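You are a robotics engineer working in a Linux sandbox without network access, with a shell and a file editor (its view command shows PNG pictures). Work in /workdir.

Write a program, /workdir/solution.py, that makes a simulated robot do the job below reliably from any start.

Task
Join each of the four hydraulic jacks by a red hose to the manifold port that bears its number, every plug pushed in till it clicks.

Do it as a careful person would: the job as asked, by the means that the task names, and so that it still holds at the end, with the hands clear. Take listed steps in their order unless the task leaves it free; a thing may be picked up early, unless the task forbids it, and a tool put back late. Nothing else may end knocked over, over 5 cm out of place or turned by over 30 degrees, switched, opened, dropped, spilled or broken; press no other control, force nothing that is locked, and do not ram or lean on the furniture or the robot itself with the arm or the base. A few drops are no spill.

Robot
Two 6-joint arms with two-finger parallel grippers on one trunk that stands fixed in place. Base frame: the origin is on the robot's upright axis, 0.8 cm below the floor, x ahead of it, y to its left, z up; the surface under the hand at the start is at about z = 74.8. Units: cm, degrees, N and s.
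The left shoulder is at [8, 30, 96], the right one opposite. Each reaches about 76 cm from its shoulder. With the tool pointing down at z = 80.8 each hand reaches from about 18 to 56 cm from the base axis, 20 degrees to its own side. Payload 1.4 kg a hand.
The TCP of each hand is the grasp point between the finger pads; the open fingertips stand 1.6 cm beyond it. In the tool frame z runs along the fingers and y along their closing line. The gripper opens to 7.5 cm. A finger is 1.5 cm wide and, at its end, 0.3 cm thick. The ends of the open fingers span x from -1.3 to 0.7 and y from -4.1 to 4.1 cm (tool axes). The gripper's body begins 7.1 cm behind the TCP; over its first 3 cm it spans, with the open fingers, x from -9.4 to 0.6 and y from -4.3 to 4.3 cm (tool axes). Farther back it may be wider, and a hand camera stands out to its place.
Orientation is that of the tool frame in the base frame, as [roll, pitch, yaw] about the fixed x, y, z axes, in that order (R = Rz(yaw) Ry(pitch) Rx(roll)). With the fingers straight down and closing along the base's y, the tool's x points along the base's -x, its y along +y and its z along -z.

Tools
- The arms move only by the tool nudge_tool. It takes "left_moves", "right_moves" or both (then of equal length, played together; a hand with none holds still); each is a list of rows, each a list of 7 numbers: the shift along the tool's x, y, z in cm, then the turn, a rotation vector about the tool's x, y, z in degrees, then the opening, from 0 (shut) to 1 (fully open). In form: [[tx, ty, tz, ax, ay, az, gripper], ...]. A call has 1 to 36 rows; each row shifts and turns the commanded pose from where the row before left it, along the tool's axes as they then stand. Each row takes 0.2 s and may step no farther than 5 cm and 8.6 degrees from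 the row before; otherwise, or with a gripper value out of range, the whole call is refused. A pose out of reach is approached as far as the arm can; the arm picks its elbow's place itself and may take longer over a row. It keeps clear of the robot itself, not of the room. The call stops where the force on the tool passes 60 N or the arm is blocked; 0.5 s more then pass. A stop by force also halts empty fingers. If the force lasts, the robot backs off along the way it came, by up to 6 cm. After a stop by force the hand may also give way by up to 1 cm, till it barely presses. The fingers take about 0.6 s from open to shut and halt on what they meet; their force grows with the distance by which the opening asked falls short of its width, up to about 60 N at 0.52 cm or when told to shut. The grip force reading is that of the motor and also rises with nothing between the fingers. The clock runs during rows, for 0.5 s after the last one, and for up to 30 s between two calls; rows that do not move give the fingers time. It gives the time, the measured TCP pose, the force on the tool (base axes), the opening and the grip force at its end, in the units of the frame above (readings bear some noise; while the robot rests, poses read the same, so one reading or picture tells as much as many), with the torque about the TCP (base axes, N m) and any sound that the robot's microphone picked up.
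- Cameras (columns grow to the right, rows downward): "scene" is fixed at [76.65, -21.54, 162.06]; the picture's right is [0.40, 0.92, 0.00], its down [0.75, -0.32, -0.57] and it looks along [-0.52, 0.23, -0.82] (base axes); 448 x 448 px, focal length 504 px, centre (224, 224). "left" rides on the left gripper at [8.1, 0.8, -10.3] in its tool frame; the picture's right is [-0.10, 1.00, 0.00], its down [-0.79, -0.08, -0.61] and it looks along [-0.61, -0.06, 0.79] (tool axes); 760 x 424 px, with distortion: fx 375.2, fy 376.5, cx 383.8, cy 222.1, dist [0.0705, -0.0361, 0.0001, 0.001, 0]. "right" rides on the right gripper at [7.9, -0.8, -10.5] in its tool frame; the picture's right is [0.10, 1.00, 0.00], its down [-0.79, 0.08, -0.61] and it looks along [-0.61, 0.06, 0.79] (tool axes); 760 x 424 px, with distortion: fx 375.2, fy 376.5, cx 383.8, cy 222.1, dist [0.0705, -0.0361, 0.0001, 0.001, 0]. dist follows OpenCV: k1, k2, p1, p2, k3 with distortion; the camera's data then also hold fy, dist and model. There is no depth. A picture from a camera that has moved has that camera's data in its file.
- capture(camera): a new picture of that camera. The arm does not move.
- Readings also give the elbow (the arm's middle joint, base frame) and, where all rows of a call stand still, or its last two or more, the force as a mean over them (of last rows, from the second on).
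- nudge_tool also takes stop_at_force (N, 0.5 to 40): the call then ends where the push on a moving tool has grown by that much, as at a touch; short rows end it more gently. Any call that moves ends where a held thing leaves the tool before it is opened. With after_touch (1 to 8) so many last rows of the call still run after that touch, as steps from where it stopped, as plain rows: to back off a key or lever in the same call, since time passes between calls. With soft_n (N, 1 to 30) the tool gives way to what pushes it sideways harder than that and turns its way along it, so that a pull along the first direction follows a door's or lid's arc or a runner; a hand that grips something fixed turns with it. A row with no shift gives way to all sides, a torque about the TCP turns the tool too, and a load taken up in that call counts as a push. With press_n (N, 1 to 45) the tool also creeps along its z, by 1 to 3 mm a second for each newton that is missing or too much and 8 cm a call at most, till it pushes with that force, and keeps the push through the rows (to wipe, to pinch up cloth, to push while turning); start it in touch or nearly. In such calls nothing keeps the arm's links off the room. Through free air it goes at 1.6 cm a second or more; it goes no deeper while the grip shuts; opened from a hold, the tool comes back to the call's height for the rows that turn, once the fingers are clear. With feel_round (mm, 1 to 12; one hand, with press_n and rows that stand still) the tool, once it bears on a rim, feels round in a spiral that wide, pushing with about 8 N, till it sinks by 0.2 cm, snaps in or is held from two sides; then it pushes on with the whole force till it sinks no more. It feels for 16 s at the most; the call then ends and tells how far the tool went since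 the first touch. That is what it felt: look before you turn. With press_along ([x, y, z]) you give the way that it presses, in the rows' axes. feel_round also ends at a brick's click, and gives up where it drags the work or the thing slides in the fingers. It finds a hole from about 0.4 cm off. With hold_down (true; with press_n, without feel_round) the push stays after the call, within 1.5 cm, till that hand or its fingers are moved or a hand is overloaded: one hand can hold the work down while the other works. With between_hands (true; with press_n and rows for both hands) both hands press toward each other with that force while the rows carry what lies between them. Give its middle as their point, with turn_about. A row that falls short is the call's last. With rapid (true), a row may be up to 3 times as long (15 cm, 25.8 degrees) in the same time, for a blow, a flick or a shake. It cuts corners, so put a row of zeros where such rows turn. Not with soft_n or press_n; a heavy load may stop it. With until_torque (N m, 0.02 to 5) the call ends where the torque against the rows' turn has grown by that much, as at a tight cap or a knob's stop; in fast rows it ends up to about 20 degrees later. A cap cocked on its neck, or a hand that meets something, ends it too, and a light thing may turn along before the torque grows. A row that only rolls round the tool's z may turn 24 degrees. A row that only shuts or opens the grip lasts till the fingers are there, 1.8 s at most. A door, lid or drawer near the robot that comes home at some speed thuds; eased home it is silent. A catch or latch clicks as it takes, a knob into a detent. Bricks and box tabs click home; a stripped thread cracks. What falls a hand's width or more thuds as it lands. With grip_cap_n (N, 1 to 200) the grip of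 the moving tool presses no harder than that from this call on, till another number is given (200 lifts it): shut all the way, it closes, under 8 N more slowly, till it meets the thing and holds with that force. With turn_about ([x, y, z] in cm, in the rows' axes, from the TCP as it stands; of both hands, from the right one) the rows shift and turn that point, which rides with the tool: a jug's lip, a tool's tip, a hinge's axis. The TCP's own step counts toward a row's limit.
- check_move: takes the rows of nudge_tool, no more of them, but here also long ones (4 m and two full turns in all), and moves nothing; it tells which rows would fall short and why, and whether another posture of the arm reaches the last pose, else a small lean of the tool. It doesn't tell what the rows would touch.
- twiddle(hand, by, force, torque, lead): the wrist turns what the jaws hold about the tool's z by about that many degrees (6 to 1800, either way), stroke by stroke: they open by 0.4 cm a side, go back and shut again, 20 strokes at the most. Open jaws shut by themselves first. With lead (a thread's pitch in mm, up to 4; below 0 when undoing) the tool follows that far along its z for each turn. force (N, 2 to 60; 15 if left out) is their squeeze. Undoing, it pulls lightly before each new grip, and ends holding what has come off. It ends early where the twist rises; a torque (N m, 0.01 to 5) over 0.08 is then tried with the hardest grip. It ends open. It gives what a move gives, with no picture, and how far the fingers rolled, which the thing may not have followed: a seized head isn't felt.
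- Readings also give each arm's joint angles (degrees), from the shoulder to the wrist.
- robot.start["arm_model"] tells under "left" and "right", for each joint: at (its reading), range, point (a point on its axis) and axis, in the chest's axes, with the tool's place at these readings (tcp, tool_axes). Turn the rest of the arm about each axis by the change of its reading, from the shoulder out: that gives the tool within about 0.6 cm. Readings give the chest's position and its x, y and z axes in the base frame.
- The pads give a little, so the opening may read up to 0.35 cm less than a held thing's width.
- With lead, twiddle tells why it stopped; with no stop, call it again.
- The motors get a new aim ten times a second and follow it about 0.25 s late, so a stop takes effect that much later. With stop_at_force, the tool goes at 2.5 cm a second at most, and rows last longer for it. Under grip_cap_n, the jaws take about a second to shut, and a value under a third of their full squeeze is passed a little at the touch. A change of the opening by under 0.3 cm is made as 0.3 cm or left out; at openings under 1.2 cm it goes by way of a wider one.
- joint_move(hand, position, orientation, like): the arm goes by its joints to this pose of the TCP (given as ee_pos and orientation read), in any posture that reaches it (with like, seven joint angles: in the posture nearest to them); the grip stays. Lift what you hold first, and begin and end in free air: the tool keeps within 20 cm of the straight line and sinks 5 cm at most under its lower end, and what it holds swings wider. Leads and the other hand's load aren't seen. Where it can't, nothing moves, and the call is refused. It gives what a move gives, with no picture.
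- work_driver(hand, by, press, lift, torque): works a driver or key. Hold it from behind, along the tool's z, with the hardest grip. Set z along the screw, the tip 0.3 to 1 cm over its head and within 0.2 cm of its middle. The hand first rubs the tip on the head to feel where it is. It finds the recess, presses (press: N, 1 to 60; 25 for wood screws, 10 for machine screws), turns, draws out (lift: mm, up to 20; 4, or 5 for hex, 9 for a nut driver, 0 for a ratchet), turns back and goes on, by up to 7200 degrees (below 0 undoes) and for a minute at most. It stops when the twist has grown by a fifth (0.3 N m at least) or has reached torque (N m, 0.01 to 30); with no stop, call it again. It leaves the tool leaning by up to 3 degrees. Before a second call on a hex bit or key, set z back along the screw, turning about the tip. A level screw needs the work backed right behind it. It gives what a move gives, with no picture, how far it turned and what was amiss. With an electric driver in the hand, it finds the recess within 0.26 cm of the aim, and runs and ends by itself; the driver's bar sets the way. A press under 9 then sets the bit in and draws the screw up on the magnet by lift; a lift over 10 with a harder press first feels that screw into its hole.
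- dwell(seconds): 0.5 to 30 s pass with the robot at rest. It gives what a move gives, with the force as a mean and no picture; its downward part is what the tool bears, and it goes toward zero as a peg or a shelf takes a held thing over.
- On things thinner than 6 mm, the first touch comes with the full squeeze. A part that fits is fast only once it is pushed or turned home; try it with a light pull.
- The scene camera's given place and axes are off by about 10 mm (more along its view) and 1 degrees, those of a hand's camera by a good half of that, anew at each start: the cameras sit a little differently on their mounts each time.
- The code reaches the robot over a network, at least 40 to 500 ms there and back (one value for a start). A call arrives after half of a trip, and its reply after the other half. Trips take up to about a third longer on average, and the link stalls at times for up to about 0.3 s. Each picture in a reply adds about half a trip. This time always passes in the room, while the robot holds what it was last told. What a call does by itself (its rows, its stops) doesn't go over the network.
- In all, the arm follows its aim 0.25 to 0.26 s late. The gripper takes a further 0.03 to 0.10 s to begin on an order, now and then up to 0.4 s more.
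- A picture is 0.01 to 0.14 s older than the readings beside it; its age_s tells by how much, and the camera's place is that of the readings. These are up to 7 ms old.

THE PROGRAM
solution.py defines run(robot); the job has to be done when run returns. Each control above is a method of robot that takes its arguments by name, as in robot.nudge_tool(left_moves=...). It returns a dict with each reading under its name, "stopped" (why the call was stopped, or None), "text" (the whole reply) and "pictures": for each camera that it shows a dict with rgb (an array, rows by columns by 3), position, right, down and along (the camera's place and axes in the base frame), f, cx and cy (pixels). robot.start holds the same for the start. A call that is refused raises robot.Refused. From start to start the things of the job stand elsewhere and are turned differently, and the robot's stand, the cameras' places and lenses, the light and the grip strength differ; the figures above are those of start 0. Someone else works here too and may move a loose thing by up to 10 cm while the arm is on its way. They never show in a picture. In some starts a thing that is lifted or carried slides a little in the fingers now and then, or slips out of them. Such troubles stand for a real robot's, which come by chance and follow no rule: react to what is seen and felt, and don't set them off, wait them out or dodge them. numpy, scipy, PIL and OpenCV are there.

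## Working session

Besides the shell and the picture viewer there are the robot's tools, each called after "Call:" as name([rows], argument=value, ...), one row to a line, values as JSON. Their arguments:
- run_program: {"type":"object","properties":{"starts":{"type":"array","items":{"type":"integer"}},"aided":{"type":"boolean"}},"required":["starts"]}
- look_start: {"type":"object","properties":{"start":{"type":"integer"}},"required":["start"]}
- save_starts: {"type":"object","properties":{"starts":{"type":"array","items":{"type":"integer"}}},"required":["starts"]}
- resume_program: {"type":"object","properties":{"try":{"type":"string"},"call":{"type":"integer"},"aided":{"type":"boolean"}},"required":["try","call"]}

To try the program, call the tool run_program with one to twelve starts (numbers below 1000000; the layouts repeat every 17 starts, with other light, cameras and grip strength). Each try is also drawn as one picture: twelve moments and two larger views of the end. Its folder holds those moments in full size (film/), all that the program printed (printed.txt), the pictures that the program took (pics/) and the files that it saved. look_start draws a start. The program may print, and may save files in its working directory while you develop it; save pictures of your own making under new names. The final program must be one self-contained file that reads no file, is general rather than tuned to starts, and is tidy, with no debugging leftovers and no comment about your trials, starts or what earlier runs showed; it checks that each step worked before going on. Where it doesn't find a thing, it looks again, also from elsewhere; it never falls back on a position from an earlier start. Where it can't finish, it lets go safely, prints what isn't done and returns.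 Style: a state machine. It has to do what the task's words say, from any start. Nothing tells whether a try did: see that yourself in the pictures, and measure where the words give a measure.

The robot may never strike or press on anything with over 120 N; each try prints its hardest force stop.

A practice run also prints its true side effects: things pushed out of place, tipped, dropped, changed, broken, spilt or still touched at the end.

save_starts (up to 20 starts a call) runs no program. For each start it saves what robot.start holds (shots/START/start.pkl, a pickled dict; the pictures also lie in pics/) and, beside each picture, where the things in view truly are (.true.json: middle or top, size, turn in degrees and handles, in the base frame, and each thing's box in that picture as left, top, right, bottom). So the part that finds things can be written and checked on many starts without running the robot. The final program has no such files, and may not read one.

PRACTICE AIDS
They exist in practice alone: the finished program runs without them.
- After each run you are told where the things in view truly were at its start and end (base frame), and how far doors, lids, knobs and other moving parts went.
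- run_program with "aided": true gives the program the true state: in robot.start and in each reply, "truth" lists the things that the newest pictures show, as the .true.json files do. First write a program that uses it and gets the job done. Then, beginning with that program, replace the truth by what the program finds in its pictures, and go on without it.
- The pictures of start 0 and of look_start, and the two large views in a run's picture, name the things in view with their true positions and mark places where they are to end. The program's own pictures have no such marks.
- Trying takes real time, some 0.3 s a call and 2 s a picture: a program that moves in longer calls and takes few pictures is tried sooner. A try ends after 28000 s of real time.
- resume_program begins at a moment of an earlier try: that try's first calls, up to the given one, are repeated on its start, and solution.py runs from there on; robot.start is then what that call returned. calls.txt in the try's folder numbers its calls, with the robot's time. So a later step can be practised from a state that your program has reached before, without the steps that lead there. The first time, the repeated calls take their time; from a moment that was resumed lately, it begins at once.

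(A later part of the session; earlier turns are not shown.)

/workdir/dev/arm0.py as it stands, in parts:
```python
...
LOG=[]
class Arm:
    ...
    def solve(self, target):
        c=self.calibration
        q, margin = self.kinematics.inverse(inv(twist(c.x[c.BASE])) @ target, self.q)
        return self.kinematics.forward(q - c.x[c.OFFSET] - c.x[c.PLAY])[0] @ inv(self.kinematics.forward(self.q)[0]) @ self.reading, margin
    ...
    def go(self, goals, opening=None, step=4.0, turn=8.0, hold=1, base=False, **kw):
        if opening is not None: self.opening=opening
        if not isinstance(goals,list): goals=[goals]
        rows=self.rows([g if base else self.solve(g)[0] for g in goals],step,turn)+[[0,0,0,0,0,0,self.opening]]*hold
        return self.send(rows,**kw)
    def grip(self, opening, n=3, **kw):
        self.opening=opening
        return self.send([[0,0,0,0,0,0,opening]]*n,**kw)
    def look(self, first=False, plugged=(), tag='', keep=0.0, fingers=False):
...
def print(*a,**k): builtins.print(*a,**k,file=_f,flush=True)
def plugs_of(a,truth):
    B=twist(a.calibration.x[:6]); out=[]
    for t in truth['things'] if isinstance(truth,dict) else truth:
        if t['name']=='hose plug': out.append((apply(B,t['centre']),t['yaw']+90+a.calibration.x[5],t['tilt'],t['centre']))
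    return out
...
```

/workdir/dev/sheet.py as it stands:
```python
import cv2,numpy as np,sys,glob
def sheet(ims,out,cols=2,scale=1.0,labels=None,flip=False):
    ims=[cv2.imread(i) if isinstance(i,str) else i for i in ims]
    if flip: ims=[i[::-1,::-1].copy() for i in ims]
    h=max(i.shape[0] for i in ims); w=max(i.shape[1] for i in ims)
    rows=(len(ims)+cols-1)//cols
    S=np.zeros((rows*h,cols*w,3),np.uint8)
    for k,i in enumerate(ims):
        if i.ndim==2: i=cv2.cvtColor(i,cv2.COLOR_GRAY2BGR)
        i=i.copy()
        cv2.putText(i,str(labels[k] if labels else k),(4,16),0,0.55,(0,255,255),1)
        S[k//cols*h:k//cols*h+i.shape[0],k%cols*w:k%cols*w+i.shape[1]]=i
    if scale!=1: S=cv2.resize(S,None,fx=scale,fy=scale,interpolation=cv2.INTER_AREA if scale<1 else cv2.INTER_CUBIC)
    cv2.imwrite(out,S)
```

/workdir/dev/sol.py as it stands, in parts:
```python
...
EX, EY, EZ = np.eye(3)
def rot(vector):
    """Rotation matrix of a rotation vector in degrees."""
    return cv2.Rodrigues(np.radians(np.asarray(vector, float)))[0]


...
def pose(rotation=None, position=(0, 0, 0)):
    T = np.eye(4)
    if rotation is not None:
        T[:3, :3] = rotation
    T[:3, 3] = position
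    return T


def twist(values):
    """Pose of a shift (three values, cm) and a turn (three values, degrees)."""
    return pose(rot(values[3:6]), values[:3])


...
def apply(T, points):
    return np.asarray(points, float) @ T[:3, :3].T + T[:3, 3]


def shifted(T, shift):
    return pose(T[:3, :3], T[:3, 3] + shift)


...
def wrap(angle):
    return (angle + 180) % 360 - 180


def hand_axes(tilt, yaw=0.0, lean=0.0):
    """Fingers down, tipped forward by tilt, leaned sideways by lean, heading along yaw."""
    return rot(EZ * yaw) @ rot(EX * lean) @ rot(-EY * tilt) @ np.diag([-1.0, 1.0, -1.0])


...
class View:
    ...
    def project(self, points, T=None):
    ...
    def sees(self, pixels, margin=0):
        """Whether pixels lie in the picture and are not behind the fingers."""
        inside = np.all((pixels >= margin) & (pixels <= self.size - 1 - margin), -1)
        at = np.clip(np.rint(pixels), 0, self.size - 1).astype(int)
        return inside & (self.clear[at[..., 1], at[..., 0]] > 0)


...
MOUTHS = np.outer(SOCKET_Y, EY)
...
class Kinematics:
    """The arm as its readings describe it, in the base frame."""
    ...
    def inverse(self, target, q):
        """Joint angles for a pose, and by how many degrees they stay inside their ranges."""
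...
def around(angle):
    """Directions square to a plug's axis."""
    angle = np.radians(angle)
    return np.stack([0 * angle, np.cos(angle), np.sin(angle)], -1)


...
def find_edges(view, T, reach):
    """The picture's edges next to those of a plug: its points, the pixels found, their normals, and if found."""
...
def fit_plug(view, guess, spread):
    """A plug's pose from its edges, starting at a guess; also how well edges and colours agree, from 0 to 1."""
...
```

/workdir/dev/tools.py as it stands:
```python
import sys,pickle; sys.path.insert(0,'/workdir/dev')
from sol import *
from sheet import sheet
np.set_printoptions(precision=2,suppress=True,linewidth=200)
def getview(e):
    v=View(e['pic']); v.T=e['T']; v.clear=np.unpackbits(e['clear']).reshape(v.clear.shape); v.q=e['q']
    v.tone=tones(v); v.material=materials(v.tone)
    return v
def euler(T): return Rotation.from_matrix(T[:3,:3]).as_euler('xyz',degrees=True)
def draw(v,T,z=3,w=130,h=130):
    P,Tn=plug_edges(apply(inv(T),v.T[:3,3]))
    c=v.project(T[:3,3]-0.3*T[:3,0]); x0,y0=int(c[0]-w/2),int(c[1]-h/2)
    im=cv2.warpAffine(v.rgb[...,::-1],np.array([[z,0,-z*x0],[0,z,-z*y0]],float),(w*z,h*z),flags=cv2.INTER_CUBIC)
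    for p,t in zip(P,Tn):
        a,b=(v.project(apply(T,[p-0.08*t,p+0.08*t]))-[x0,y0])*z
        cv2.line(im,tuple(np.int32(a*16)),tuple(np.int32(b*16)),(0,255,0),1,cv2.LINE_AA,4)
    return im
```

View /workdir/v/a.png

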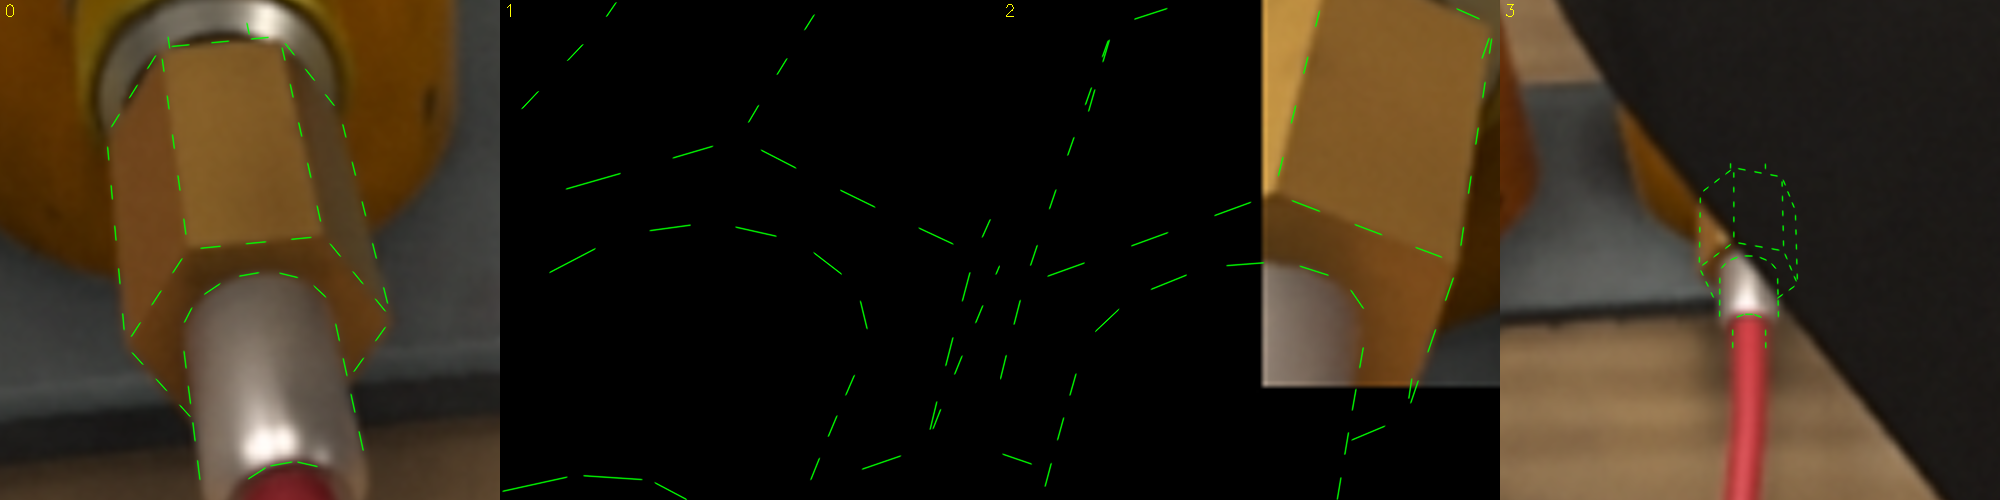

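```bash
cd /workdir; python3 -c "
import pickle,sys,numpy as np,cv2
sys.path.insert(0,'dev')
from tools import *
st,L=pickle.load(open('runs/007_start0/log.pkl','rb'))
print([(i,e['tag']) for i,e in enumerate(L)][8:30])
ims=[]
for j in (12,24,27):
    v=getview(L[j]); z=2
    im=cv2.resize(v.rgb[...,::-1],None,fx=z,fy=z,interpolation=cv2.INTER_CUBIC)
    for m in MOUTHS:
        for r in (0.45,0.9):
            for p in v.project(m+r*around(np.arange(0,360,15.))):
                cv2.circle(im,tuple(np.int32((p*z+(z-1)/2)*16)),16,(0,255,0),-1,cv2.LINE_AA,4)
    print(L[j]['marks'])
    ims.append(im[:620] if j!=27 else im[:620])
sheet(ims,'v/a.png',1,1,None,True)
"
```

```text
[(8, 'lift'), (9, 'front'), (10, 'servo'), (11, 'servo'), (12, 'servo'), (13, 'servo'), (14, 'servo'), (15, 'enter'), (16, 'enter'), (17, 'enter'), (18, 'push4'), (19, 'push8'), (20, 'push12'), (21, 'push16'), (22, 'push20'), (23, 'push24'), (24, 'pull'), (25, 'back'), (26, 'open'), (27, 'after'), (28, ''), (29, 'above')]
(array([[ 1.8 , 25.  ,  2.72],
       [ 0.  , 25.  ,  0.  ],
       [ 0.  , 16.  ,  0.  ],
       [ 3.25,  2.3 ,  2.95],
       [ 0.  ,  2.3 ,  0.  ]]), array([[599.74, 286.37],
       [601.13, 209.13],
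       [381.67, 226.1 ],
       [110.98, 330.98],
       [ 71.77, 252.3 ]]), array([0.82, 0.42, 0.89, 0.25, 0.31]))
(array([[ 1.8 , 25.  ,  2.72],
       [ 0.  , 25.  ,  0.  ],
       [ 0.  ,  6.9 ,  0.  ],
       [ 3.25,  2.3 ,  2.95],
       [ 0.  ,  2.3 ,  0.  ]]), array([[619.52, 263.08],
       [626.68, 175.79],
       [139.29, 213.08],
       [ 73.48, 310.59],
       [ 20.95, 221.83]]), array([0.9 , 0.87, 0.11, 0.28, 0.28]))
(array([[ 1.8 , 25.  ,  2.72],
       [ 0.  , 25.  ,  0.  ],
       [ 1.8 , 16.  ,  2.72],
       [ 3.25,  6.9 ,  2.95],
       [ 0.  ,  6.9 ,  0.  ],
       [ 3.25,  2.3 ,  2.95],
       [ 0.  ,  2.3 ,  0.  ],
       [ 3.25, -2.3 ,  2.95]]), array([[554.07, 136.54],
       [556.32,  63.11],
       [370.75, 154.08],
       [203.6 , 185.72],
       [174.83, 100.07],
       [116.58, 193.04],
       [ 79.08, 108.05],
       [ 30.71, 200.34]]), array([0.66, 0.75, 0.62, 0.32, 0.06, 0.29, 0.2 , 0.07]))
```

View /workdir/v/a.png

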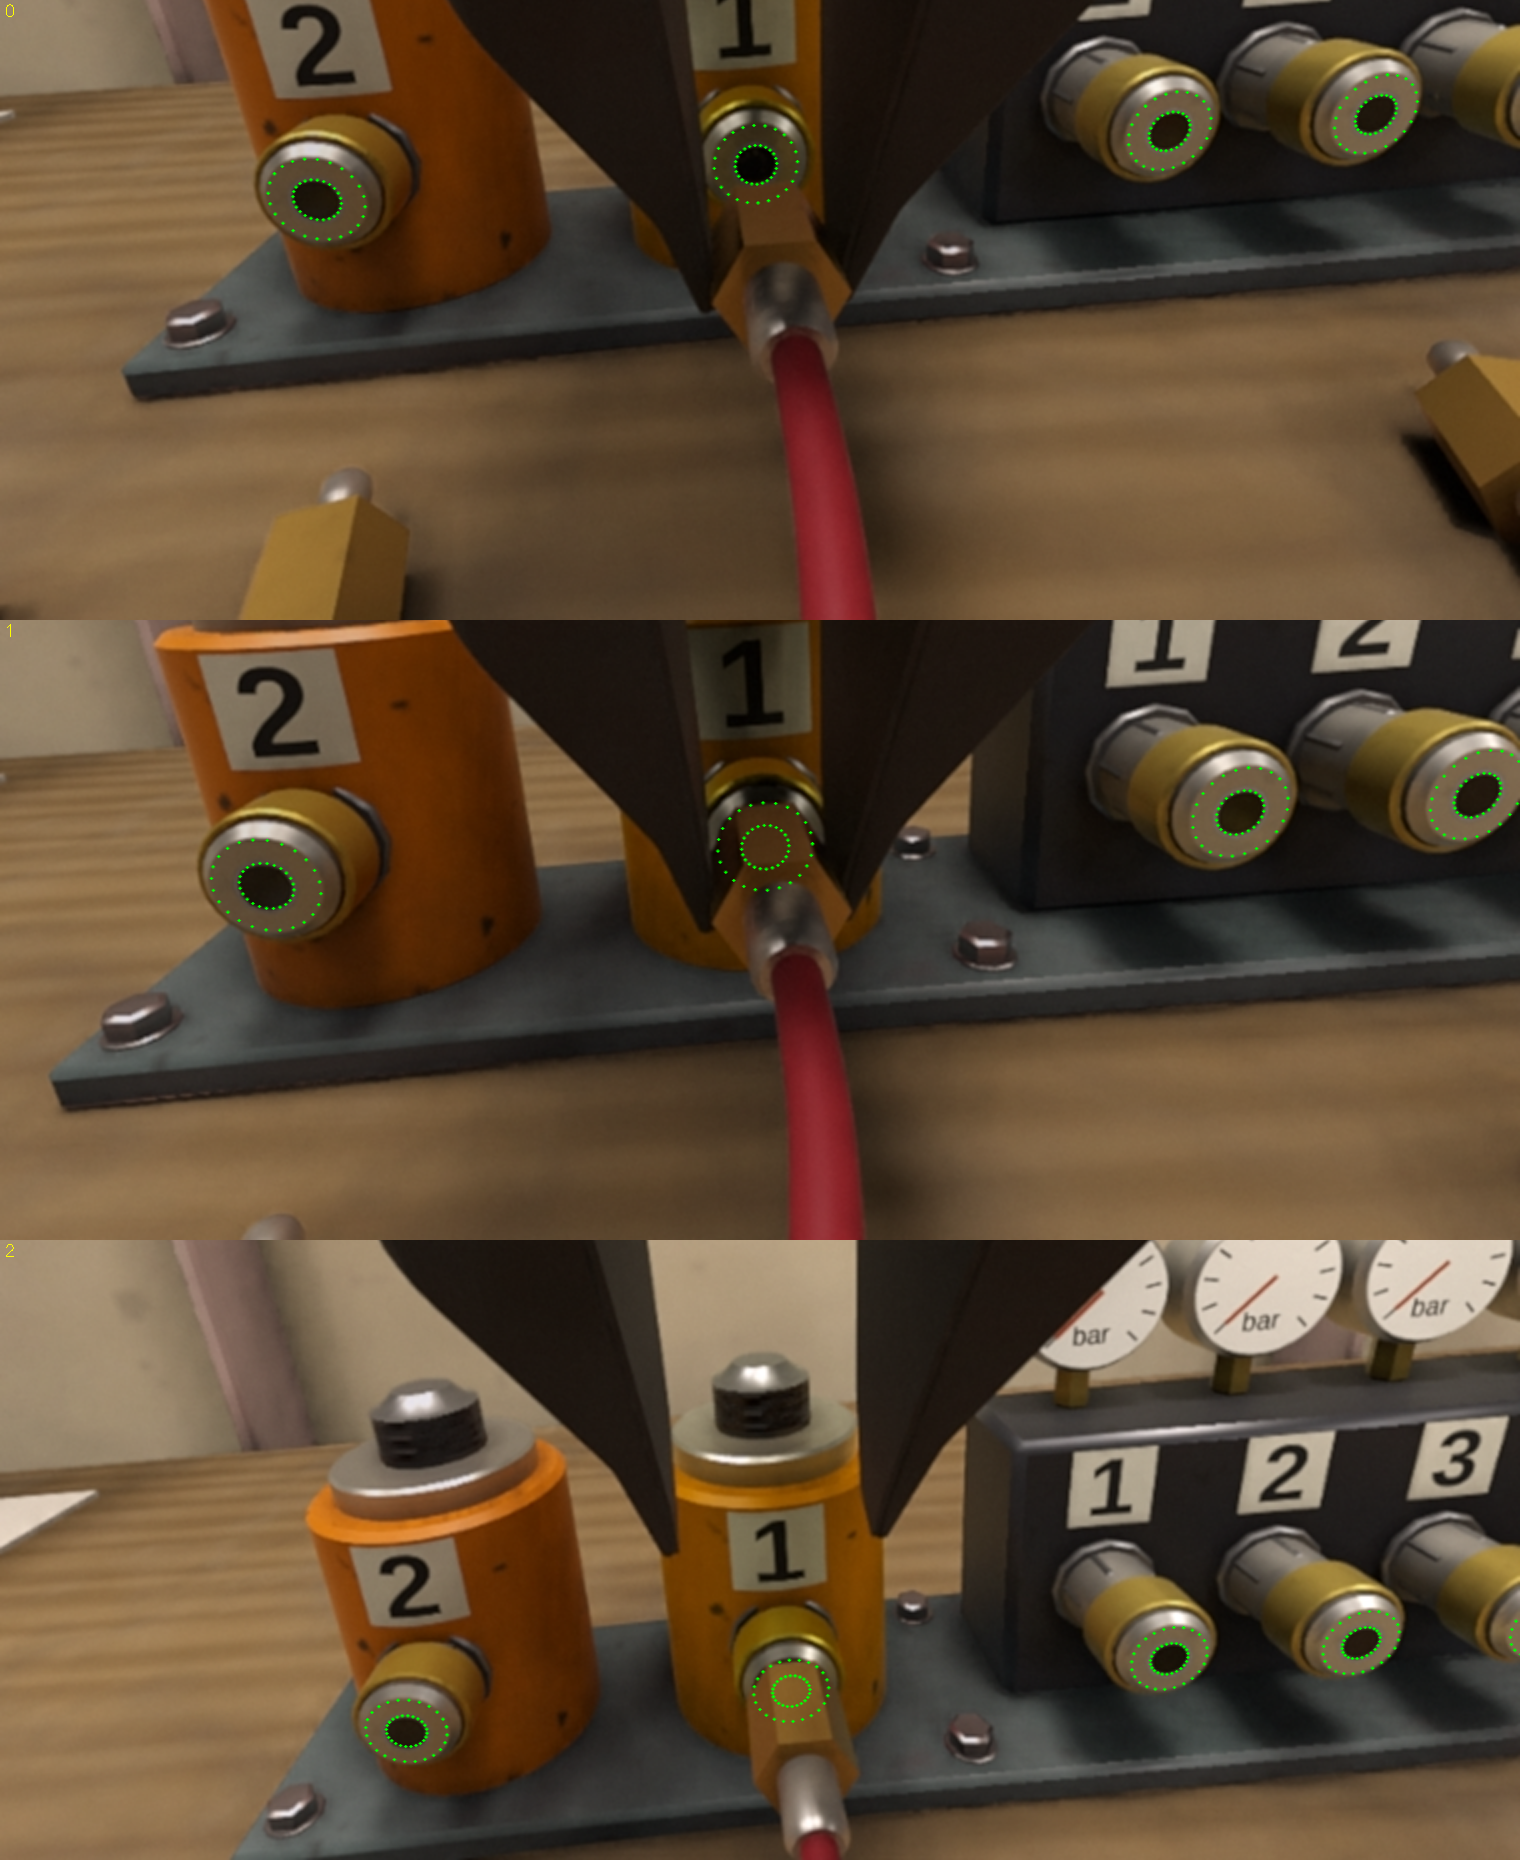

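```bash
cd /workdir; cat > dev/t_scale.py <<'EOF'
from tools import *
from scipy.optimize import least_squares
for run in ('004_start0','004_start2','004_start3','004_start12'):
    st,L=pickle.load(open(f'runs/{run}/log.pkl','rb'))
    V=[(getview(e),e) for e in L if e['n']>=5]
    pl={}
    for v,e in V:
        for t in e['truth']:
            if t['name']=='hose plug': pl.setdefault(tuple(np.round(t['centre'],0)),t)
    items=[]
    for t in pl.values():
        if abs(t['tilt']-90)>2: continue
        obs=[]
        for v,e in V:
            x=[f for f in L if f['side']==e['side']][-1]['x']; B=twist(x[:6]); h=wrap(2*(t['yaw']+90+x[5]))/2
            T=pose(rot(EZ*h),np.r_[apply(B,t['centre'])[:2],-3.7])
            if not v.sees(v.project(apply(T,[[-3,0,0],[2,0,0]])),5).all(): continue
            T,q=fit_plug(v,T,[0.6,0.6,0.15,2,2,3])
            if q>0.7: obs.append((v,T))
        if len(obs)>=3: items.append((t,obs))
    F=[[find_edges(v,T,2) for v,T in obs] for t,obs in items]
    def res(x):
        out=[]
        for j,(t,obs) in enumerate(items):
            T=obs[0][1]@twist(x[1+6*j:7+6*j])
            for (v,_),(p,px,n,f) in zip(obs,F[j]): out.append(np.sum((v.project(apply(T,p*x[0]))-px)*n,1)[f])
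        return np.concatenate(out)
    r=least_squares(res,np.r_[1,np.zeros(6*len(items))],loss='soft_l1',f_scale=0.7)
    P=np.array([apply(obs[0][1]@twist(r.x[1+6*j:7+6*j]),[0.15,0,0]) for j,(t,obs) in enumerate(items)]); Q=np.array([t['centre'] for t,_ in items])
    a=P[:,0]+1j*P[:,1]; b=Q[:,0]+1j*Q[:,1]; a-=a.mean(); b-=b.mean(); k=(a.conj()@b)/(a.conj()@a)
    print(run,len(items),[len(o) for _,o in items],'plug scale %.4f'%r.x[0],'rig scale %.4f'%abs(k),'res',abs(a*k-b),'z',P[:,2],np.median(abs(r.fun)))
EOF
python3 dev/t_scale.py
```

```text
Traceback (most recent call last):
  File "/workdir/dev/t_scale.py", line 5, in <module>
    V=[(getview(e),e) for e in L if e['n']>=5]
        ~~~~~~~^^^
  File "/workdir/dev/tools.py", line 6, in getview
    v=View(e['pic']); v.T=e['T']; v.clear=np.unpackbits(e['clear']).reshape(v.clear.shape); v.q=e['q']
                                                        ~^^^^^^^^^
KeyError: 'clear'
```

```bash
cd /workdir; cat > dev/t_ext.py <<'EOF'
from tools import *
import json,glob
for s in range(17):
    th={}
    for f in glob.glob(f'shots/{s}/**/*.true.json',recursive=True):
        d=json.load(open(f)); d=d['things'] if isinstance(d,dict) else d
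        for t in d: th[(t['name'],tuple(t['centre']))]=t
    H=[np.array(t['corners']) for t in th.values() if 'corners' in t and 'hose' in t['name']]
    P=np.array([t['centre'] for t in th.values() if t['name']=='hose plug'])
    print(s,len(H),len(P),'hose xmin',[float(h[:,0].min()) for h in H],'zmin',min(h[:,2].min() for h in H),'plug x',P[:,0].min(),P[:,0].max(),'y',P[:,1].min(),P[:,1].max())
st=pickle.load(open('shots/0/start.pkl','rb')); K=Kinematics(st,'left')
for x in (18,21,24):
  for y in (28,18,8):
    print(x,y,[(z,[t for t in range(-30,15,3) if K.inverse(pose(hand_axes(t),[x,y,z]),K.home)[1]>3][:1]) for z in (94,97,100,103)])
EOF
python3 dev/t_ext.py
```

```text
0 4 8 hose xmin [22.4, 27.2, 21.6, 23.3] zmin 75.2 plug x 38.7 46.2 y -21.2 29.7
1 4 8 hose xmin [17.7, 27.6, 29.9, 28.5] zmin 75.2 plug x 35.9 49.2 y -22.6 31.0
2 4 8 hose xmin [28.0, 23.0, 24.3, 25.2] zmin 74.6 plug x 40.0 47.0 y -36.9 22.1
3 4 8 hose xmin [20.8, 22.3, 30.9, 30.2] zmin 75.3 plug x 34.2 49.5 y -33.0 25.8
4 4 8 hose xmin [20.3, 20.2, 23.7, 23.6] zmin 74.0 plug x 26.2 42.2 y -27.1 24.6
5 4 8 hose xmin [21.1, 25.6, 23.3, 21.5] zmin 75.3 plug x 32.0 44.5 y -34.6 16.4
6 4 8 hose xmin [23.4, 20.6, 21.2, 24.8] zmin 74.2 plug x 33.1 43.4 y -17.5 39.7
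7 4 8 hose xmin [31.0, 26.6, 22.7, 25.6] zmin 75.3 plug x 40.0 46.4 y -33.8 16.4
8 4 8 hose xmin [22.6, 24.0, 25.0, 22.8] zmin 75.2 plug x 33.8 44.0 y -29.1 32.4
9 4 8 hose xmin [25.9, 19.8, 24.4, 25.4] zmin 74.6 plug x 38.5 44.8 y -14.6 38.3
10 4 8 hose xmin [20.5, 18.5, 19.5, 22.6] zmin 74.1 plug x 32.6 42.2 y -18.9 39.0
11 4 8 hose xmin [20.9, 20.0, 30.1, 19.2] zmin 75.1 plug x 36.0 49.4 y -28.5 23.5
12 4 8 hose xmin [19.8, 18.8, 28.6, 22.5] zmin 73.5 plug x 36.7 44.7 y -28.7 30.4
13 4 8 hose xmin [20.3, 25.9, 26.9, 17.1] zmin 73.5 plug x 33.3 45.2 y -30.5 21.5
14 4 8 hose xmin [19.5, 17.8, 24.6, 17.7] zmin 74.5 plug x 32.4 42.3 y -34.4 16.8
15 4 8 hose xmin [23.3, 29.8, 29.2, 23.1] zmin 74.4 plug x 37.7 47.7 y -31.1 24.7
16 4 8 hose xmin [22.5, 21.9, 21.9, 20.3] zmin 74.1 plug x 33.6 41.5 y -19.8 27.6
18 28 [(94, [-30]), (97, [-15]), (100, [0]), (103, [])]
18 18 [(94, [-30]), (97, [-21]), (100, [-6]), (103, [9])]
18 8 [(94, [-30]), (97, [-24]), (100, [-9]), (103, [6])]
21 28 [(94, [-30]), (97, [-15]), (100, [-3]), (103, [9])]
21 18 [(94, [-30]), (97, [-18]), (100, [-6]), (103, [6])]
21 8 [(94, [-30]), (97, [-18]), (100, [-6]), (103, [6])]
24 28 [(94, [-27]), (97, [-15]), (100, [-6]), (103, [6])]
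24 18 [(94, [-27]), (97, [-15]), (100, [-6]), (103, [3])]
24 8 [(94, [-24]), (97, [-15]), (100, [-6]), (103, [6])]
```

```bash
cd /workdir; cp solution.py dev/exp_push.py; cat > solution.py <<'EOF'
import sys; sys.path.insert(0,'/workdir/dev')
from arm0 import *
def run(robot):
  try:
    A={s:Arm(robot,s) for s in ('left','right')}
    S={'left':1,'right':-1}
    for s,a in A.items(): a.go(pose(hand_axes(5),[24,S[s]*36,100]),base=True,quiet=True)
    for s,a in A.items():
        sg=S[s]
        a.go(pose(hand_axes(0),[25,sg*22,99]),base=True,opening=1,quiet=True); a.look(fingers=True,tag='fingers')
        for y in (8,16,0):
            a.go(pose(hand_axes(10,0),[30,sg*y,100]),base=True,opening=0,quiet=True); v=a.look(True,tag='first'); print(v.n)
            if v.n>=5: break
        a.go(pose(hand_axes(-4),[21,sg*14,99]),base=True); v=a.look(tag='survey'); print(v.n)
        a.grip(1); v=a.look(tag='survey2',keep=0.9); print(v.n)
        P=sorted([p for p in plugs_of(a,v.truth)],key=lambda p:-sg*p[0][1])
        for c,h,t,_ in P[1:4:2]:
            h=wrap(2*h)/2; d=rot(EZ*h)@EX
            G=pose(hand_axes(25,h),np.r_[(c-0.3*d)[:2],2.0])
            if G[0,3]>-5: G[0,3]=-5
            if a.solve(G)[1]>2:
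                a.go([shifted(G,EZ*6),G],opening=0.6,quiet=True); v=a.look(tag='above'); print(v.n)
                a.go(shifted(G,EZ*6),quiet=True)
        a.go(pose(hand_axes(0),[25,sg*22,99]),base=True,quiet=True)
        a.go(pose(hand_axes(5),[24,sg*36,100]),base=True,quiet=True)
  finally:
    pickle.dump((robot.start,LOG),open('log.pkl','wb'))
EOF
```

```text
(no output)
```

Call:
run_program(starts=[0,1,2,3,4,5,6,7,8], aided=true)

```text
start 0: the program ran to its end; ended at 41 s after 34 calls; force stops 0; side effects: none; picture: runs/008_start0/film.png
truly, at the start (base frame, cm): red hydraulic hose middle [30.1, 24.3, 75.4]; hose plug middle [42.0, 24.1, 75.8], turned -74.0 degrees; hose plug middle [40.6, 29.7, 75.8], turned -80.0 degrees; red hydraulic hose middle [34.3, 7.8, 75.4]; hose plug middle [45.2, 3.1, 75.8], turned -99.0 degrees; hose plug middle [46.2, 10.1, 75.8], turned -93.0 degrees; red hydraulic hose middle [28.7, -2.9, 75.5]; hose plug middle [39.4, -0.5, 76.0], turned 112.0 degrees; hose plug middle [39.9, -3.7, 75.8], turned 78.0 degrees; red hydraulic hose middle [29.6, -12.9, 75.9]; hose plug middle [40.6, -13.9, 76.0], turned -105.0 degrees; hose plug middle [38.7, -21.2, 75.8], turned -132.0 degrees; top plate middle [40.5, 41.0, 75.9], turned -88.0 degrees; gear wheel middle [24.8, 46.0, 75.5], turned -68.0 degrees; candle holder middle [33.5, 56.3, 76.0], turned -88.0 degrees
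truly, at the end (base frame, cm): red hydraulic hose middle [30.1, 24.3, 75.4]; hose plug middle [42.0, 24.1, 75.8], turned -74.0 degrees; hose plug middle [40.6, 29.7, 75.8], turned -80.0 degrees; red hydraulic hose middle [34.3, 7.8, 75.4]; hose plug middle [45.2, 3.1, 75.8], turned -99.0 degrees; hose plug middle [46.2, 10.1, 75.8], turned -93.0 degrees; red hydraulic hose middle [28.7, -2.9, 75.5]; hose plug middle [39.4, -0.5, 76.0], turned 112.0 degrees; hose plug middle [39.9, -3.7, 75.8], turned 78.0 degrees; red hydraulic hose middle [29.6, -12.9, 75.9]; hose plug middle [40.6, -13.9, 76.0], turned -105.0 degrees; hose plug middle [38.7, -21.2, 75.8], turned -132.0 degrees; gear wheel middle [24.8, 46.0, 75.5], turned -68.0 degrees; top plate middle [40.5, 41.0, 75.9], turned -88.0 degrees; candle holder middle [33.5, 56.3, 76.0], turned -88.0 degrees

start 1: the program ran to its end; ended at 43 s after 34 calls; force stops 0; side effects: none; picture: runs/008_start1/film.png
truly, at the start (base frame, cm): red hydraulic hose middle [25.4, 26.1, 77.0]; hose plug middle [36.9, 27.3, 76.1], turned -59.0 degrees; hose plug middle [35.9, 31.0, 75.8], turned -75.0 degrees; red hydraulic hose middle [34.4, 19.5, 75.9]; hose plug middle [45.7, 15.4, 75.8], turned -96.0 degrees; hose plug middle [43.6, 18.0, 76.2], turned -117.0 degrees; red hydraulic hose middle [37.4, -0.9, 75.4]; hose plug middle [46.7, 6.4, 75.8], turned -67.0 degrees; hose plug middle [49.2, 0.8, 75.8], turned -67.0 degrees; red hydraulic hose middle [35.8, -25.5, 75.4]; hose plug middle [44.5, -17.3, 75.8], turned -61.0 degrees; hose plug middle [47.4, -22.6, 75.8], turned -61.0 degrees; top plate middle [40.6, 41.6, 76.0], turned -83.0 degrees; gear wheel middle [24.6, 45.2, 75.6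], turned -63.0 degrees; filter candle middle [35.4, 53.7, 82.0], turned -83.0 degrees; candle holder middle [32.3, 56.2, 76.1], turned -83.0 degrees
truly, at the end (base frame, cm): red hydraulic hose middle [25.4, 26.1, 77.0]; hose plug middle [36.9, 27.3, 76.1], turned -59.0 degrees; hose plug middle [35.9, 31.0, 75.8], turned -75.0 degrees; red hydraulic hose middle [34.4, 19.5, 75.9]; hose plug middle [45.7, 15.4, 75.8], turned -96.0 degrees; hose plug middle [43.6, 18.0, 76.2], turned -117.0 degrees; red hydraulic hose middle [37.4, -0.9, 75.4]; hose plug middle [46.7, 6.4, 75.8], turned -67.0 degrees; hose plug middle [49.2, 0.8, 75.8], turned -67.0 degrees; red hydraulic hose middle [35.8, -25.5, 75.4]; hose plug middle [44.5, -17.3, 75.8], turned -61.0 degrees; hose plug middle [47.4, -22.6, 75.8], turned -61.0 degrees; filter candle middle [29.9, 53.1, 82.0], turned -83.0 degrees; gear wheel middle [24.6, 45.2, 75.6], turned -63.0 degrees; filter candle middle [35.4, 53.7, 82.0], turned -83.0 degrees; filter candle middle [29.2, 58.6, 82.0], turned -83.0 degrees

start 2: the program ran to its end; ended at 42 s after 34 calls; force stops 0; side effects: none; picture: runs/008_start2/film.png
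truly, at the start (base frame, cm): red hydraulic hose middle [35.3, 20.1, 74.7]; hose plug middle [46.4, 16.1, 75.2], turned -95.0 degrees; hose plug middle [47.0, 22.1, 75.2], turned -95.0 degrees; red hydraulic hose middle [30.8, -5.3, 74.7]; hose plug middle [42.7, -4.9, 75.2], turned -73.0 degrees; hose plug middle [40.9, 0.8, 75.2], turned -73.0 degrees; red hydraulic hose middle [30.8, -14.6, 74.7]; hose plug middle [43.1, -10.5, 75.2], turned -86.0 degrees; hose plug middle [40.7, -22.7, 75.2], turned -115.0 degrees; red hydraulic hose middle [31.7, -29.2, 74.7]; hose plug middle [42.4, -34.4, 75.2], turned -128.0 degrees; hose plug middle [40.0, -36.9, 75.2], turned -117.0 degrees; filter candle middle [39.1, 48.6, 81.3], turned -97.0 degrees; gear wheel middle [32.1, 42.2, 74.9], turned -77.0 degrees; filter candle middle [44.7, 47.9, 81.3], turned -97.0 degrees; top plate middle [46.9, 34.9, 75.3], turned -97.0 degrees
truly, at the end (base frame, cm): red hydraulic hose middle [35.3, 20.1, 74.7]; hose plug middle [46.4, 16.1, 75.2], turned -95.0 degrees; hose plug middle [47.0, 22.1, 75.2], turned -95.0 degrees; red hydraulic hose middle [30.8, -5.3, 74.7]; hose plug middle [42.7, -4.9, 75.2], turned -73.0 degrees; hose plug middle [40.9, 0.8, 75.2], turned -73.0 degrees; red hydraulic hose middle [30.8, -14.6, 74.7]; hose plug middle [43.1, -10.5, 75.2], turned -86.0 degrees; hose plug middle [40.7, -22.7, 75.2], turned -115.0 degrees; red hydraulic hose middle [31.7, -29.2, 74.7]; hose plug middle [42.4, -34.4, 75.2], turned -128.0 degrees; hose plug middle [40.0, -36.9, 75.2], turned -117.0 degrees; gear wheel middle [32.1, 42.2, 74.9], turned -77.0 degrees; top plate middle [46.9, 34.9, 75.3], turned -97.0 degrees

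start 3: the program ran to its end; ended at 45 s after 34 calls; force stops 0; side effects: none; picture: runs/008_start3/film.png
truly, at the start (base frame, cm): red hydraulic hose middle [27.9, 25.1, 75.5]; hose plug middle [38.6, 19.9, 75.9], turned -102.0 degrees; hose plug middle [39.8, 25.8, 75.9], turned -102.0 degrees; red hydraulic hose middle [28.4, 4.1, 75.5]; hose plug middle [34.2, -6.2, 75.9], turned -135.0 degrees; hose plug middle [38.7, -2.1, 75.9], turned -136.0 degrees; red hydraulic hose middle [36.9, -14.4, 75.5]; hose plug middle [49.1, -11.5, 75.9], turned -99.0 degrees; hose plug middle [47.2, -20.9, 75.9], turned -93.0 degrees; red hydraulic hose middle [37.7, -31.9, 75.5]; hose plug middle [48.5, -27.1, 75.9], turned -81.0 degrees; hose plug middle [49.5, -33.0, 75.9], turned -81.0 degrees; top plate middle [39.1, 36.9, 76.1], turned -83.0 degrees; gear wheel middle [23.0, 40.3, 75.7], turned -63.0 degrees; candle holder middle [30.7, 51.4, 76.2], turned -83.0 degrees
truly, at the end (base frame, cm): red hydraulic hose middle [27.9, 25.1, 75.5]; hose plug middle [38.6, 19.9, 75.9], turned -102.0 degrees; hose plug middle [39.8, 25.8, 75.9], turned -102.0 degrees; red hydraulic hose middle [28.4, 4.1, 75.5]; hose plug middle [34.2, -6.2, 75.9], turned -135.0 degrees; hose plug middle [38.7, -2.1, 75.9], turned -136.0 degrees; red hydraulic hose middle [36.9, -14.4, 75.5]; hose plug middle [49.1, -11.5, 75.9], turned -99.0 degrees; hose plug middle [47.2, -20.9, 75.9], turned -93.0 degrees; red hydraulic hose middle [37.7, -31.9, 75.5]; hose plug middle [48.5, -27.1, 75.9], turned -81.0 degrees; hose plug middle [49.5, -33.0, 75.9], turned -81.0 degrees; gear wheel middle [23.0, 40.3, 75.7], turned -63.0 degrees; top plate middle [39.1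, 36.9, 76.1], turned -83.0 degrees

start 4: the program ran to its end; ended at 42 s after 34 calls; force stops 0; side effects: none; picture: runs/008_start4/film.png
truly, at the start (base frame, cm): red hydraulic hose middle [28.1, 19.5, 74.1]; hose plug middle [39.9, 18.8, 74.6], turned -79.0 degrees; hose plug middle [38.8, 24.6, 74.6], turned -79.0 degrees; red hydraulic hose middle [27.5, 9.9, 74.1]; hose plug middle [38.9, 6.3, 74.6], turned -93.0 degrees; hose plug middle [39.2, 12.3, 74.6], turned -93.0 degrees; red hydraulic hose middle [30.3, -3.4, 74.1]; hose plug middle [42.2, -4.2, 74.6], turned -109.0 degrees; hose plug middle [40.2, -9.9, 74.6], turned -109.0 degrees; red hydraulic hose middle [28.7, -14.0, 74.1]; hose plug middle [40.2, -21.0, 74.6], turned -140.0 degrees; hose plug middle [26.2, -27.1, 74.6], turned -172.0 degrees; top plate middle [42.7, 41.7, 74.7], turned -92.0 degrees; gear wheel middle [27.4, 47.7, 74.3], turned -72.0 degrees
truly, at the end (base frame, cm): red hydraulic hose middle [28.1, 19.5, 74.1]; hose plug middle [39.9, 18.8, 74.6], turned -79.0 degrees; hose plug middle [38.8, 24.6, 74.6], turned -79.0 degrees; red hydraulic hose middle [27.5, 9.9, 74.1]; hose plug middle [38.9, 6.3, 74.6], turned -93.0 degrees; hose plug middle [39.2, 12.3, 74.6], turned -93.0 degrees; red hydraulic hose middle [30.3, -3.4, 74.1]; hose plug middle [42.2, -4.2, 74.6], turned -109.0 degrees; hose plug middle [40.2, -9.9, 74.6], turned -109.0 degrees; red hydraulic hose middle [28.7, -14.0, 74.1]; hose plug middle [40.2, -21.0, 74.6], turned -140.0 degrees; hose plug middle [26.2, -27.1, 74.6], turned -172.0 degrees; filter candle middle [33.9, 54.7, 80.8], turned -92.0 degrees; filter candle middle [39.5, 54.5, 80.8], turned -92.0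 degrees; filter candle middle [34.1, 60.3, 80.8], turned -92.0 degrees; top plate middle [42.7, 41.7, 74.7], turned -92.0 degrees

start 5: the program ran to its end; ended at 50 s after 38 calls; force stops 0; side effects: none; picture: runs/008_start5/film.png
truly, at the start (base frame, cm): red hydraulic hose middle [27.2, 21.2, 75.5]; hose plug middle [32.0, 10.0, 75.9], turned -137.0 degrees; hose plug middle [38.9, 16.4, 75.9], turned -129.0 degrees; red hydraulic hose middle [33.0, 9.6, 75.5]; hose plug middle [44.5, 6.6, 75.9], turned -90.0 degrees; hose plug middle [44.5, 12.6, 75.9], turned -90.0 degrees; red hydraulic hose middle [29.7, -11.3, 75.5]; hose plug middle [42.6, -10.2, 75.9], turned -101.0 degrees; hose plug middle [37.7, -21.0, 75.9], turned -122.0 degrees; red hydraulic hose middle [28.6, -33.6, 75.5]; hose plug middle [37.4, -24.8, 75.9], turned -63.0 degrees; hose plug middle [41.2, -34.6, 75.9], turned -77.0 degrees; top plate middle [43.5, 34.5, 76.0], turned -91.0 degrees; filter candle middle [40.0, 47.3, 82.1], turned -91.0 degrees; filter candle middle [40.2, 52.9, 82.1], turned -91.0 degrees; candle holder middle [37.3, 50.1, 76.1], turned -91.0 degrees
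truly, at the end (base frame, cm): red hydraulic hose middle [27.2, 21.2, 75.5]; hose plug middle [32.0, 10.0, 75.9], turned -137.0 degrees; hose plug middle [38.9, 16.4, 75.9], turned -129.0 degrees; red hydraulic hose middle [33.0, 9.6, 75.5]; hose plug middle [44.5, 6.6, 75.9], turned -90.0 degrees; hose plug middle [44.5, 12.6, 75.9], turned -90.0 degrees; red hydraulic hose middle [29.7, -11.3, 75.5]; hose plug middle [42.6, -10.2, 75.9], turned -101.0 degrees; hose plug middle [37.7, -21.0, 75.9], turned -122.0 degrees; red hydraulic hose middle [28.6, -33.6, 75.5]; hose plug middle [37.4, -24.8, 75.9], turned -63.0 degrees; hose plug middle [41.2, -34.6, 75.9], turned -77.0 degrees; top plate middle [43.5, 34.5, 76.0], turned -91.0 degrees

start 6: the program ran to its end; ended at 52 s after 34 calls; force stops 0; side effects: none; picture: runs/008_start6/film.png
truly, at the start (base frame, cm): red hydraulic hose middle [29.9, 27.3, 74.4]; hose plug middle [41.6, 32.1, 74.8], turned -52.0 degrees; hose plug middle [33.1, 39.7, 74.8], turned -29.0 degrees; red hydraulic hose middle [27.6, 10.0, 74.5]; hose plug middle [36.8, 15.5, 74.9], turned -21.0 degrees; hose plug middle [33.9, 20.2, 74.8], turned -47.0 degrees; red hydraulic hose middle [27.9, 1.3, 74.7]; hose plug middle [39.2, -0.7, 74.8], turned -114.0 degrees; hose plug middle [38.4, -3.3, 74.8], turned -100.0 degrees; red hydraulic hose middle [31.5, -12.2, 74.4]; hose plug middle [43.4, -11.7, 74.8], turned -102.0 degrees; hose plug middle [42.1, -17.5, 74.8], turned -102.0 degrees; top plate middle [39.5, 51.3, 74.9], turned -88.0 degrees; gear wheel middle [23.8, 56.4, 74.5], turned -68.0 degrees; filter candle middle [29.8, 63.7, 81.0], turned -88.0 degrees; filter candle middle [35.4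, 63.9, 81.0], turned -88.0 degrees
truly, at the end (base frame, cm): red hydraulic hose middle [29.9, 27.3, 74.4]; hose plug middle [41.6, 32.1, 74.8], turned -52.0 degrees; hose plug middle [33.1, 39.7, 74.8], turned -29.0 degrees; red hydraulic hose middle [27.6, 10.0, 74.5]; hose plug middle [36.8, 15.5, 74.9], turned -21.0 degrees; hose plug middle [33.9, 20.2, 74.8], turned -47.0 degrees; red hydraulic hose middle [27.9, 1.3, 74.7]; hose plug middle [39.2, -0.7, 74.8], turned -114.0 degrees; hose plug middle [38.4, -3.3, 74.8], turned -100.0 degrees; red hydraulic hose middle [31.5, -12.2, 74.4]; hose plug middle [43.4, -11.7, 74.8], turned -102.0 degrees; hose plug middle [42.1, -17.5, 74.8], turned -102.0 degrees; gear wheel middle [23.8, 56.4, 74.5], turned -68.0 degrees; top plate middle [39.5, 51.3, 74.9], turned -88.0 degrees; filter candle middle [29.8, 63.7, 81.0], turned -88.0 degrees; filter candle middle [35.4, 63.9, 81.0], turned -88.0 degrees

start 7: the program ran to its end; ended at 42 s after 34 calls; force stops 0; side effects: none; picture: runs/008_start7/film.png
truly, at the start (base frame, cm): red hydraulic hose middle [37.3, 5.0, 76.3]; hose plug middle [46.4, 12.2, 76.0], turned -34.0 degrees; hose plug middle [41.6, 16.4, 75.9], turned -35.0 degrees; red hydraulic hose middle [33.7, 3.9, 75.4]; hose plug middle [43.3, -3.2, 75.9], turned -112.0 degrees; hose plug middle [45.5, 2.4, 75.9], turned -112.0 degrees; red hydraulic hose middle [29.2, -8.9, 75.4]; hose plug middle [40.7, -7.9, 75.9], turned -111.0 degrees; hose plug middle [40.0, -14.5, 75.9], turned -101.0 degrees; red hydraulic hose middle [32.2, -27.8, 75.4]; hose plug middle [44.1, -28.0, 75.9], turned -105.0 degrees; hose plug middle [42.5, -33.8, 75.9], turned -105.0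 degrees; top plate middle [46.8, 36.4, 76.0], turned -93.0 degrees; gear wheel middle [31.6, 42.6, 75.6], turned -73.0 degrees; filter candle middle [38.1, 49.5, 82.0], turned -93.0 degrees; filter candle middle [43.7, 49.2, 82.0], turned -93.0 degrees
truly, at the end (base frame, cm): red hydraulic hose middle [37.3, 5.0, 76.3]; hose plug middle [46.4, 12.2, 76.0], turned -34.0 degrees; hose plug middle [41.6, 16.4, 75.9], turned -35.0 degrees; red hydraulic hose middle [33.7, 3.9, 75.4]; hose plug middle [43.3, -3.2, 75.9], turned -112.0 degrees; hose plug middle [45.5, 2.4, 75.9], turned -112.0 degrees; red hydraulic hose middle [29.2, -8.9, 75.4]; hose plug middle [40.7, -7.9, 75.9], turned -111.0 degrees; hose plug middle [40.0, -14.5, 75.9], turned -101.0 degrees; red hydraulic hose middle [32.2, -27.8, 75.4]; hose plug middle [44.1, -28.0, 75.9], turned -105.0 degrees; hose plug middle [42.5, -33.8, 75.9], turned -105.0 degrees; gear wheel middle [31.6, 42.6, 75.6], turned -73.0 degrees; top plate middle [46.8, 36.4, 76.0], turned -93.0 degrees

start 8: the program ran to its end; ended at 44 s after 34 calls; force stops 0; side effects: none; picture: runs/008_start8/film.png
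truly, at the start (base frame, cm): red hydraulic hose middle [29.5, 20.4, 75.4]; hose plug middle [42.1, 23.4, 75.8], turned -61.0 degrees; hose plug middle [33.8, 32.4, 75.8], turned -37.0 degrees; red hydraulic hose middle [31.7, -0.3, 75.4]; hose plug middle [44.0, 0.4, 75.8], turned -69.0 degrees; hose plug middle [40.4, 8.3, 75.8], turned -63.0 degrees; red hydraulic hose middle [32.2, -15.1, 75.4]; hose plug middle [42.2, -9.2, 75.8], turned -74.0 degrees; hose plug middle [43.7, -13.3, 75.8], turned -67.0 degrees; red hydraulic hose middle [29.3, -25.2, 75.4]; hose plug middle [41.0, -24.5, 75.8], turned -102.0 degrees; hose plug middle [40.3, -29.1, 75.8], turned -93.0 degrees; top plate middle [41.3, 43.4, 75.9], turned -88.0 degrees; candle holder middle [34.4, 58.7, 76.0], turned -88.0 degrees
truly, at the end (base frame, cm): red hydraulic hose middle [29.5, 20.4, 75.4]; hose plug middle [42.1, 23.4, 75.8], turned -61.0 degrees; hose plug middle [33.8, 32.4, 75.8], turned -37.0 degrees; red hydraulic hose middle [31.7, -0.3, 75.4]; hose plug middle [44.0, 0.4, 75.8], turned -69.0 degrees; hose plug middle [40.4, 8.3, 75.8], turned -63.0 degrees; red hydraulic hose middle [32.2, -15.1, 75.4]; hose plug middle [42.2, -9.2, 75.8], turned -74.0 degrees; hose plug middle [43.7, -13.3, 75.8], turned -67.0 degrees; red hydraulic hose middle [29.3, -25.2, 75.4]; hose plug middle [41.0, -24.5, 75.8], turned -102.0 degrees; hose plug middle [40.3, -29.1, 75.8], turned -93.0 degrees; top plate middle [41.3, 43.4, 75.9], turned -88.0 degrees
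```

```bash
cd /workdir; grep -h "reach\|stopped\|short\|False" runs/008_*/log.txt | cut -c1-250 | head; sed -i "s/('004_start0','004_start2','004_start3','004_start12')/['008_start%d'%k for k in range(9)]/; s/'res',abs(a\*k-b),//" dev/t_scale.py; python3 dev/t_scale.py; python3 -c "
import sys; sys.path.insert(0,'dev')
from tools import *
ims=[]
for s in (1,6):
    st,L=pickle.load(open(f'runs/008_start{s}/log.pkl','rb'))
    print([(e['tag'],e['n']) for e in L])
    ims+=[np.asarray(e['pic']['rgb'])[...,::-1] for e in L if e['tag'].startswith('survey')]
sheet(ims,'v/a.png',2,1,None,True)
"
```

```text
008_start0 6 [6, 5, 4, 3, 7, 5] plug scale 1.0101 rig scale 0.9996 z [-3.73 -3.78 -3.76 -3.82 -3.76 -3.86] 0.3926633262933771
008_start1 3 [4, 4, 4] plug scale 1.0178 rig scale 1.0020 z [-3.8  -3.82 -3.86] 0.33641269539693525
008_start2 4 [3, 4, 3, 3] plug scale 1.0127 rig scale 0.9974 z [-3.92 -3.9  -3.91 -3.88] 0.38993342941658604
008_start3 8 [4, 4, 4, 5, 6, 5, 4, 3] plug scale 1.0098 rig scale 1.0044 z [-3.7  -3.67 -3.55 -3.7  -3.79 -3.75 -3.79 -3.67] 0.41985027830712845
008_start4 5 [4, 5, 5, 4, 5] plug scale 1.0046 rig scale 1.0012 z [-3.82 -3.86 -3.85 -3.84 -3.77] 0.36311464890084316
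[('fingers', 0), ('first', 9), ('survey', 3), ('survey2', 3), ('above', 2), ('above', 5), ('fingers', 0), ('first', 11), ('survey', 0), ('survey2', 0), ('above', 5), ('above', 5)]
[('fingers', 0), ('first', 12), ('survey', 7), ('survey2', 4), ('above', 3), ('above', 4), ('fingers', 0), ('first', 13), ('survey', 10), ('survey2', 6), ('above', 3), ('above', 5)]Traceback (most recent call last):
  File "/workdir/dev/t_scale.py", line 28, in <module>
    r=least_squares(res,np.r_[1,np.zeros(6*len(items))],loss='soft_l1',f_scale=0.7)
    return func(*args, **kwargs)
    vector_fun = VectorFunction(
        fun_wrapped,
    ...<6 lines>...
        workers=workers
    )
    self._update_fun()
    ~~~~~~~~~~~~~~~~^^
    self.f = self.fun_wrapped(xp_copy(self.x))
             ~~~~~~~~~~~~~~~~^^^^^^^^^^^^^^^^^
    return np.atleast_1d(self.fun(x))
                         ~~~~~~~~^^^
    return self.f(x, *self.args, **self.kwargs)
           ~~~~~~^^^^^^^^^^^^^^^^^^^^^^^^^^^^^^
  File "/workdir/dev/t_scale.py", line 27, in res
    return np.concatenate(out)
           ~~~~~~~~~~~~~~^^^^^
ValueError: need at least one array to concatenate
```

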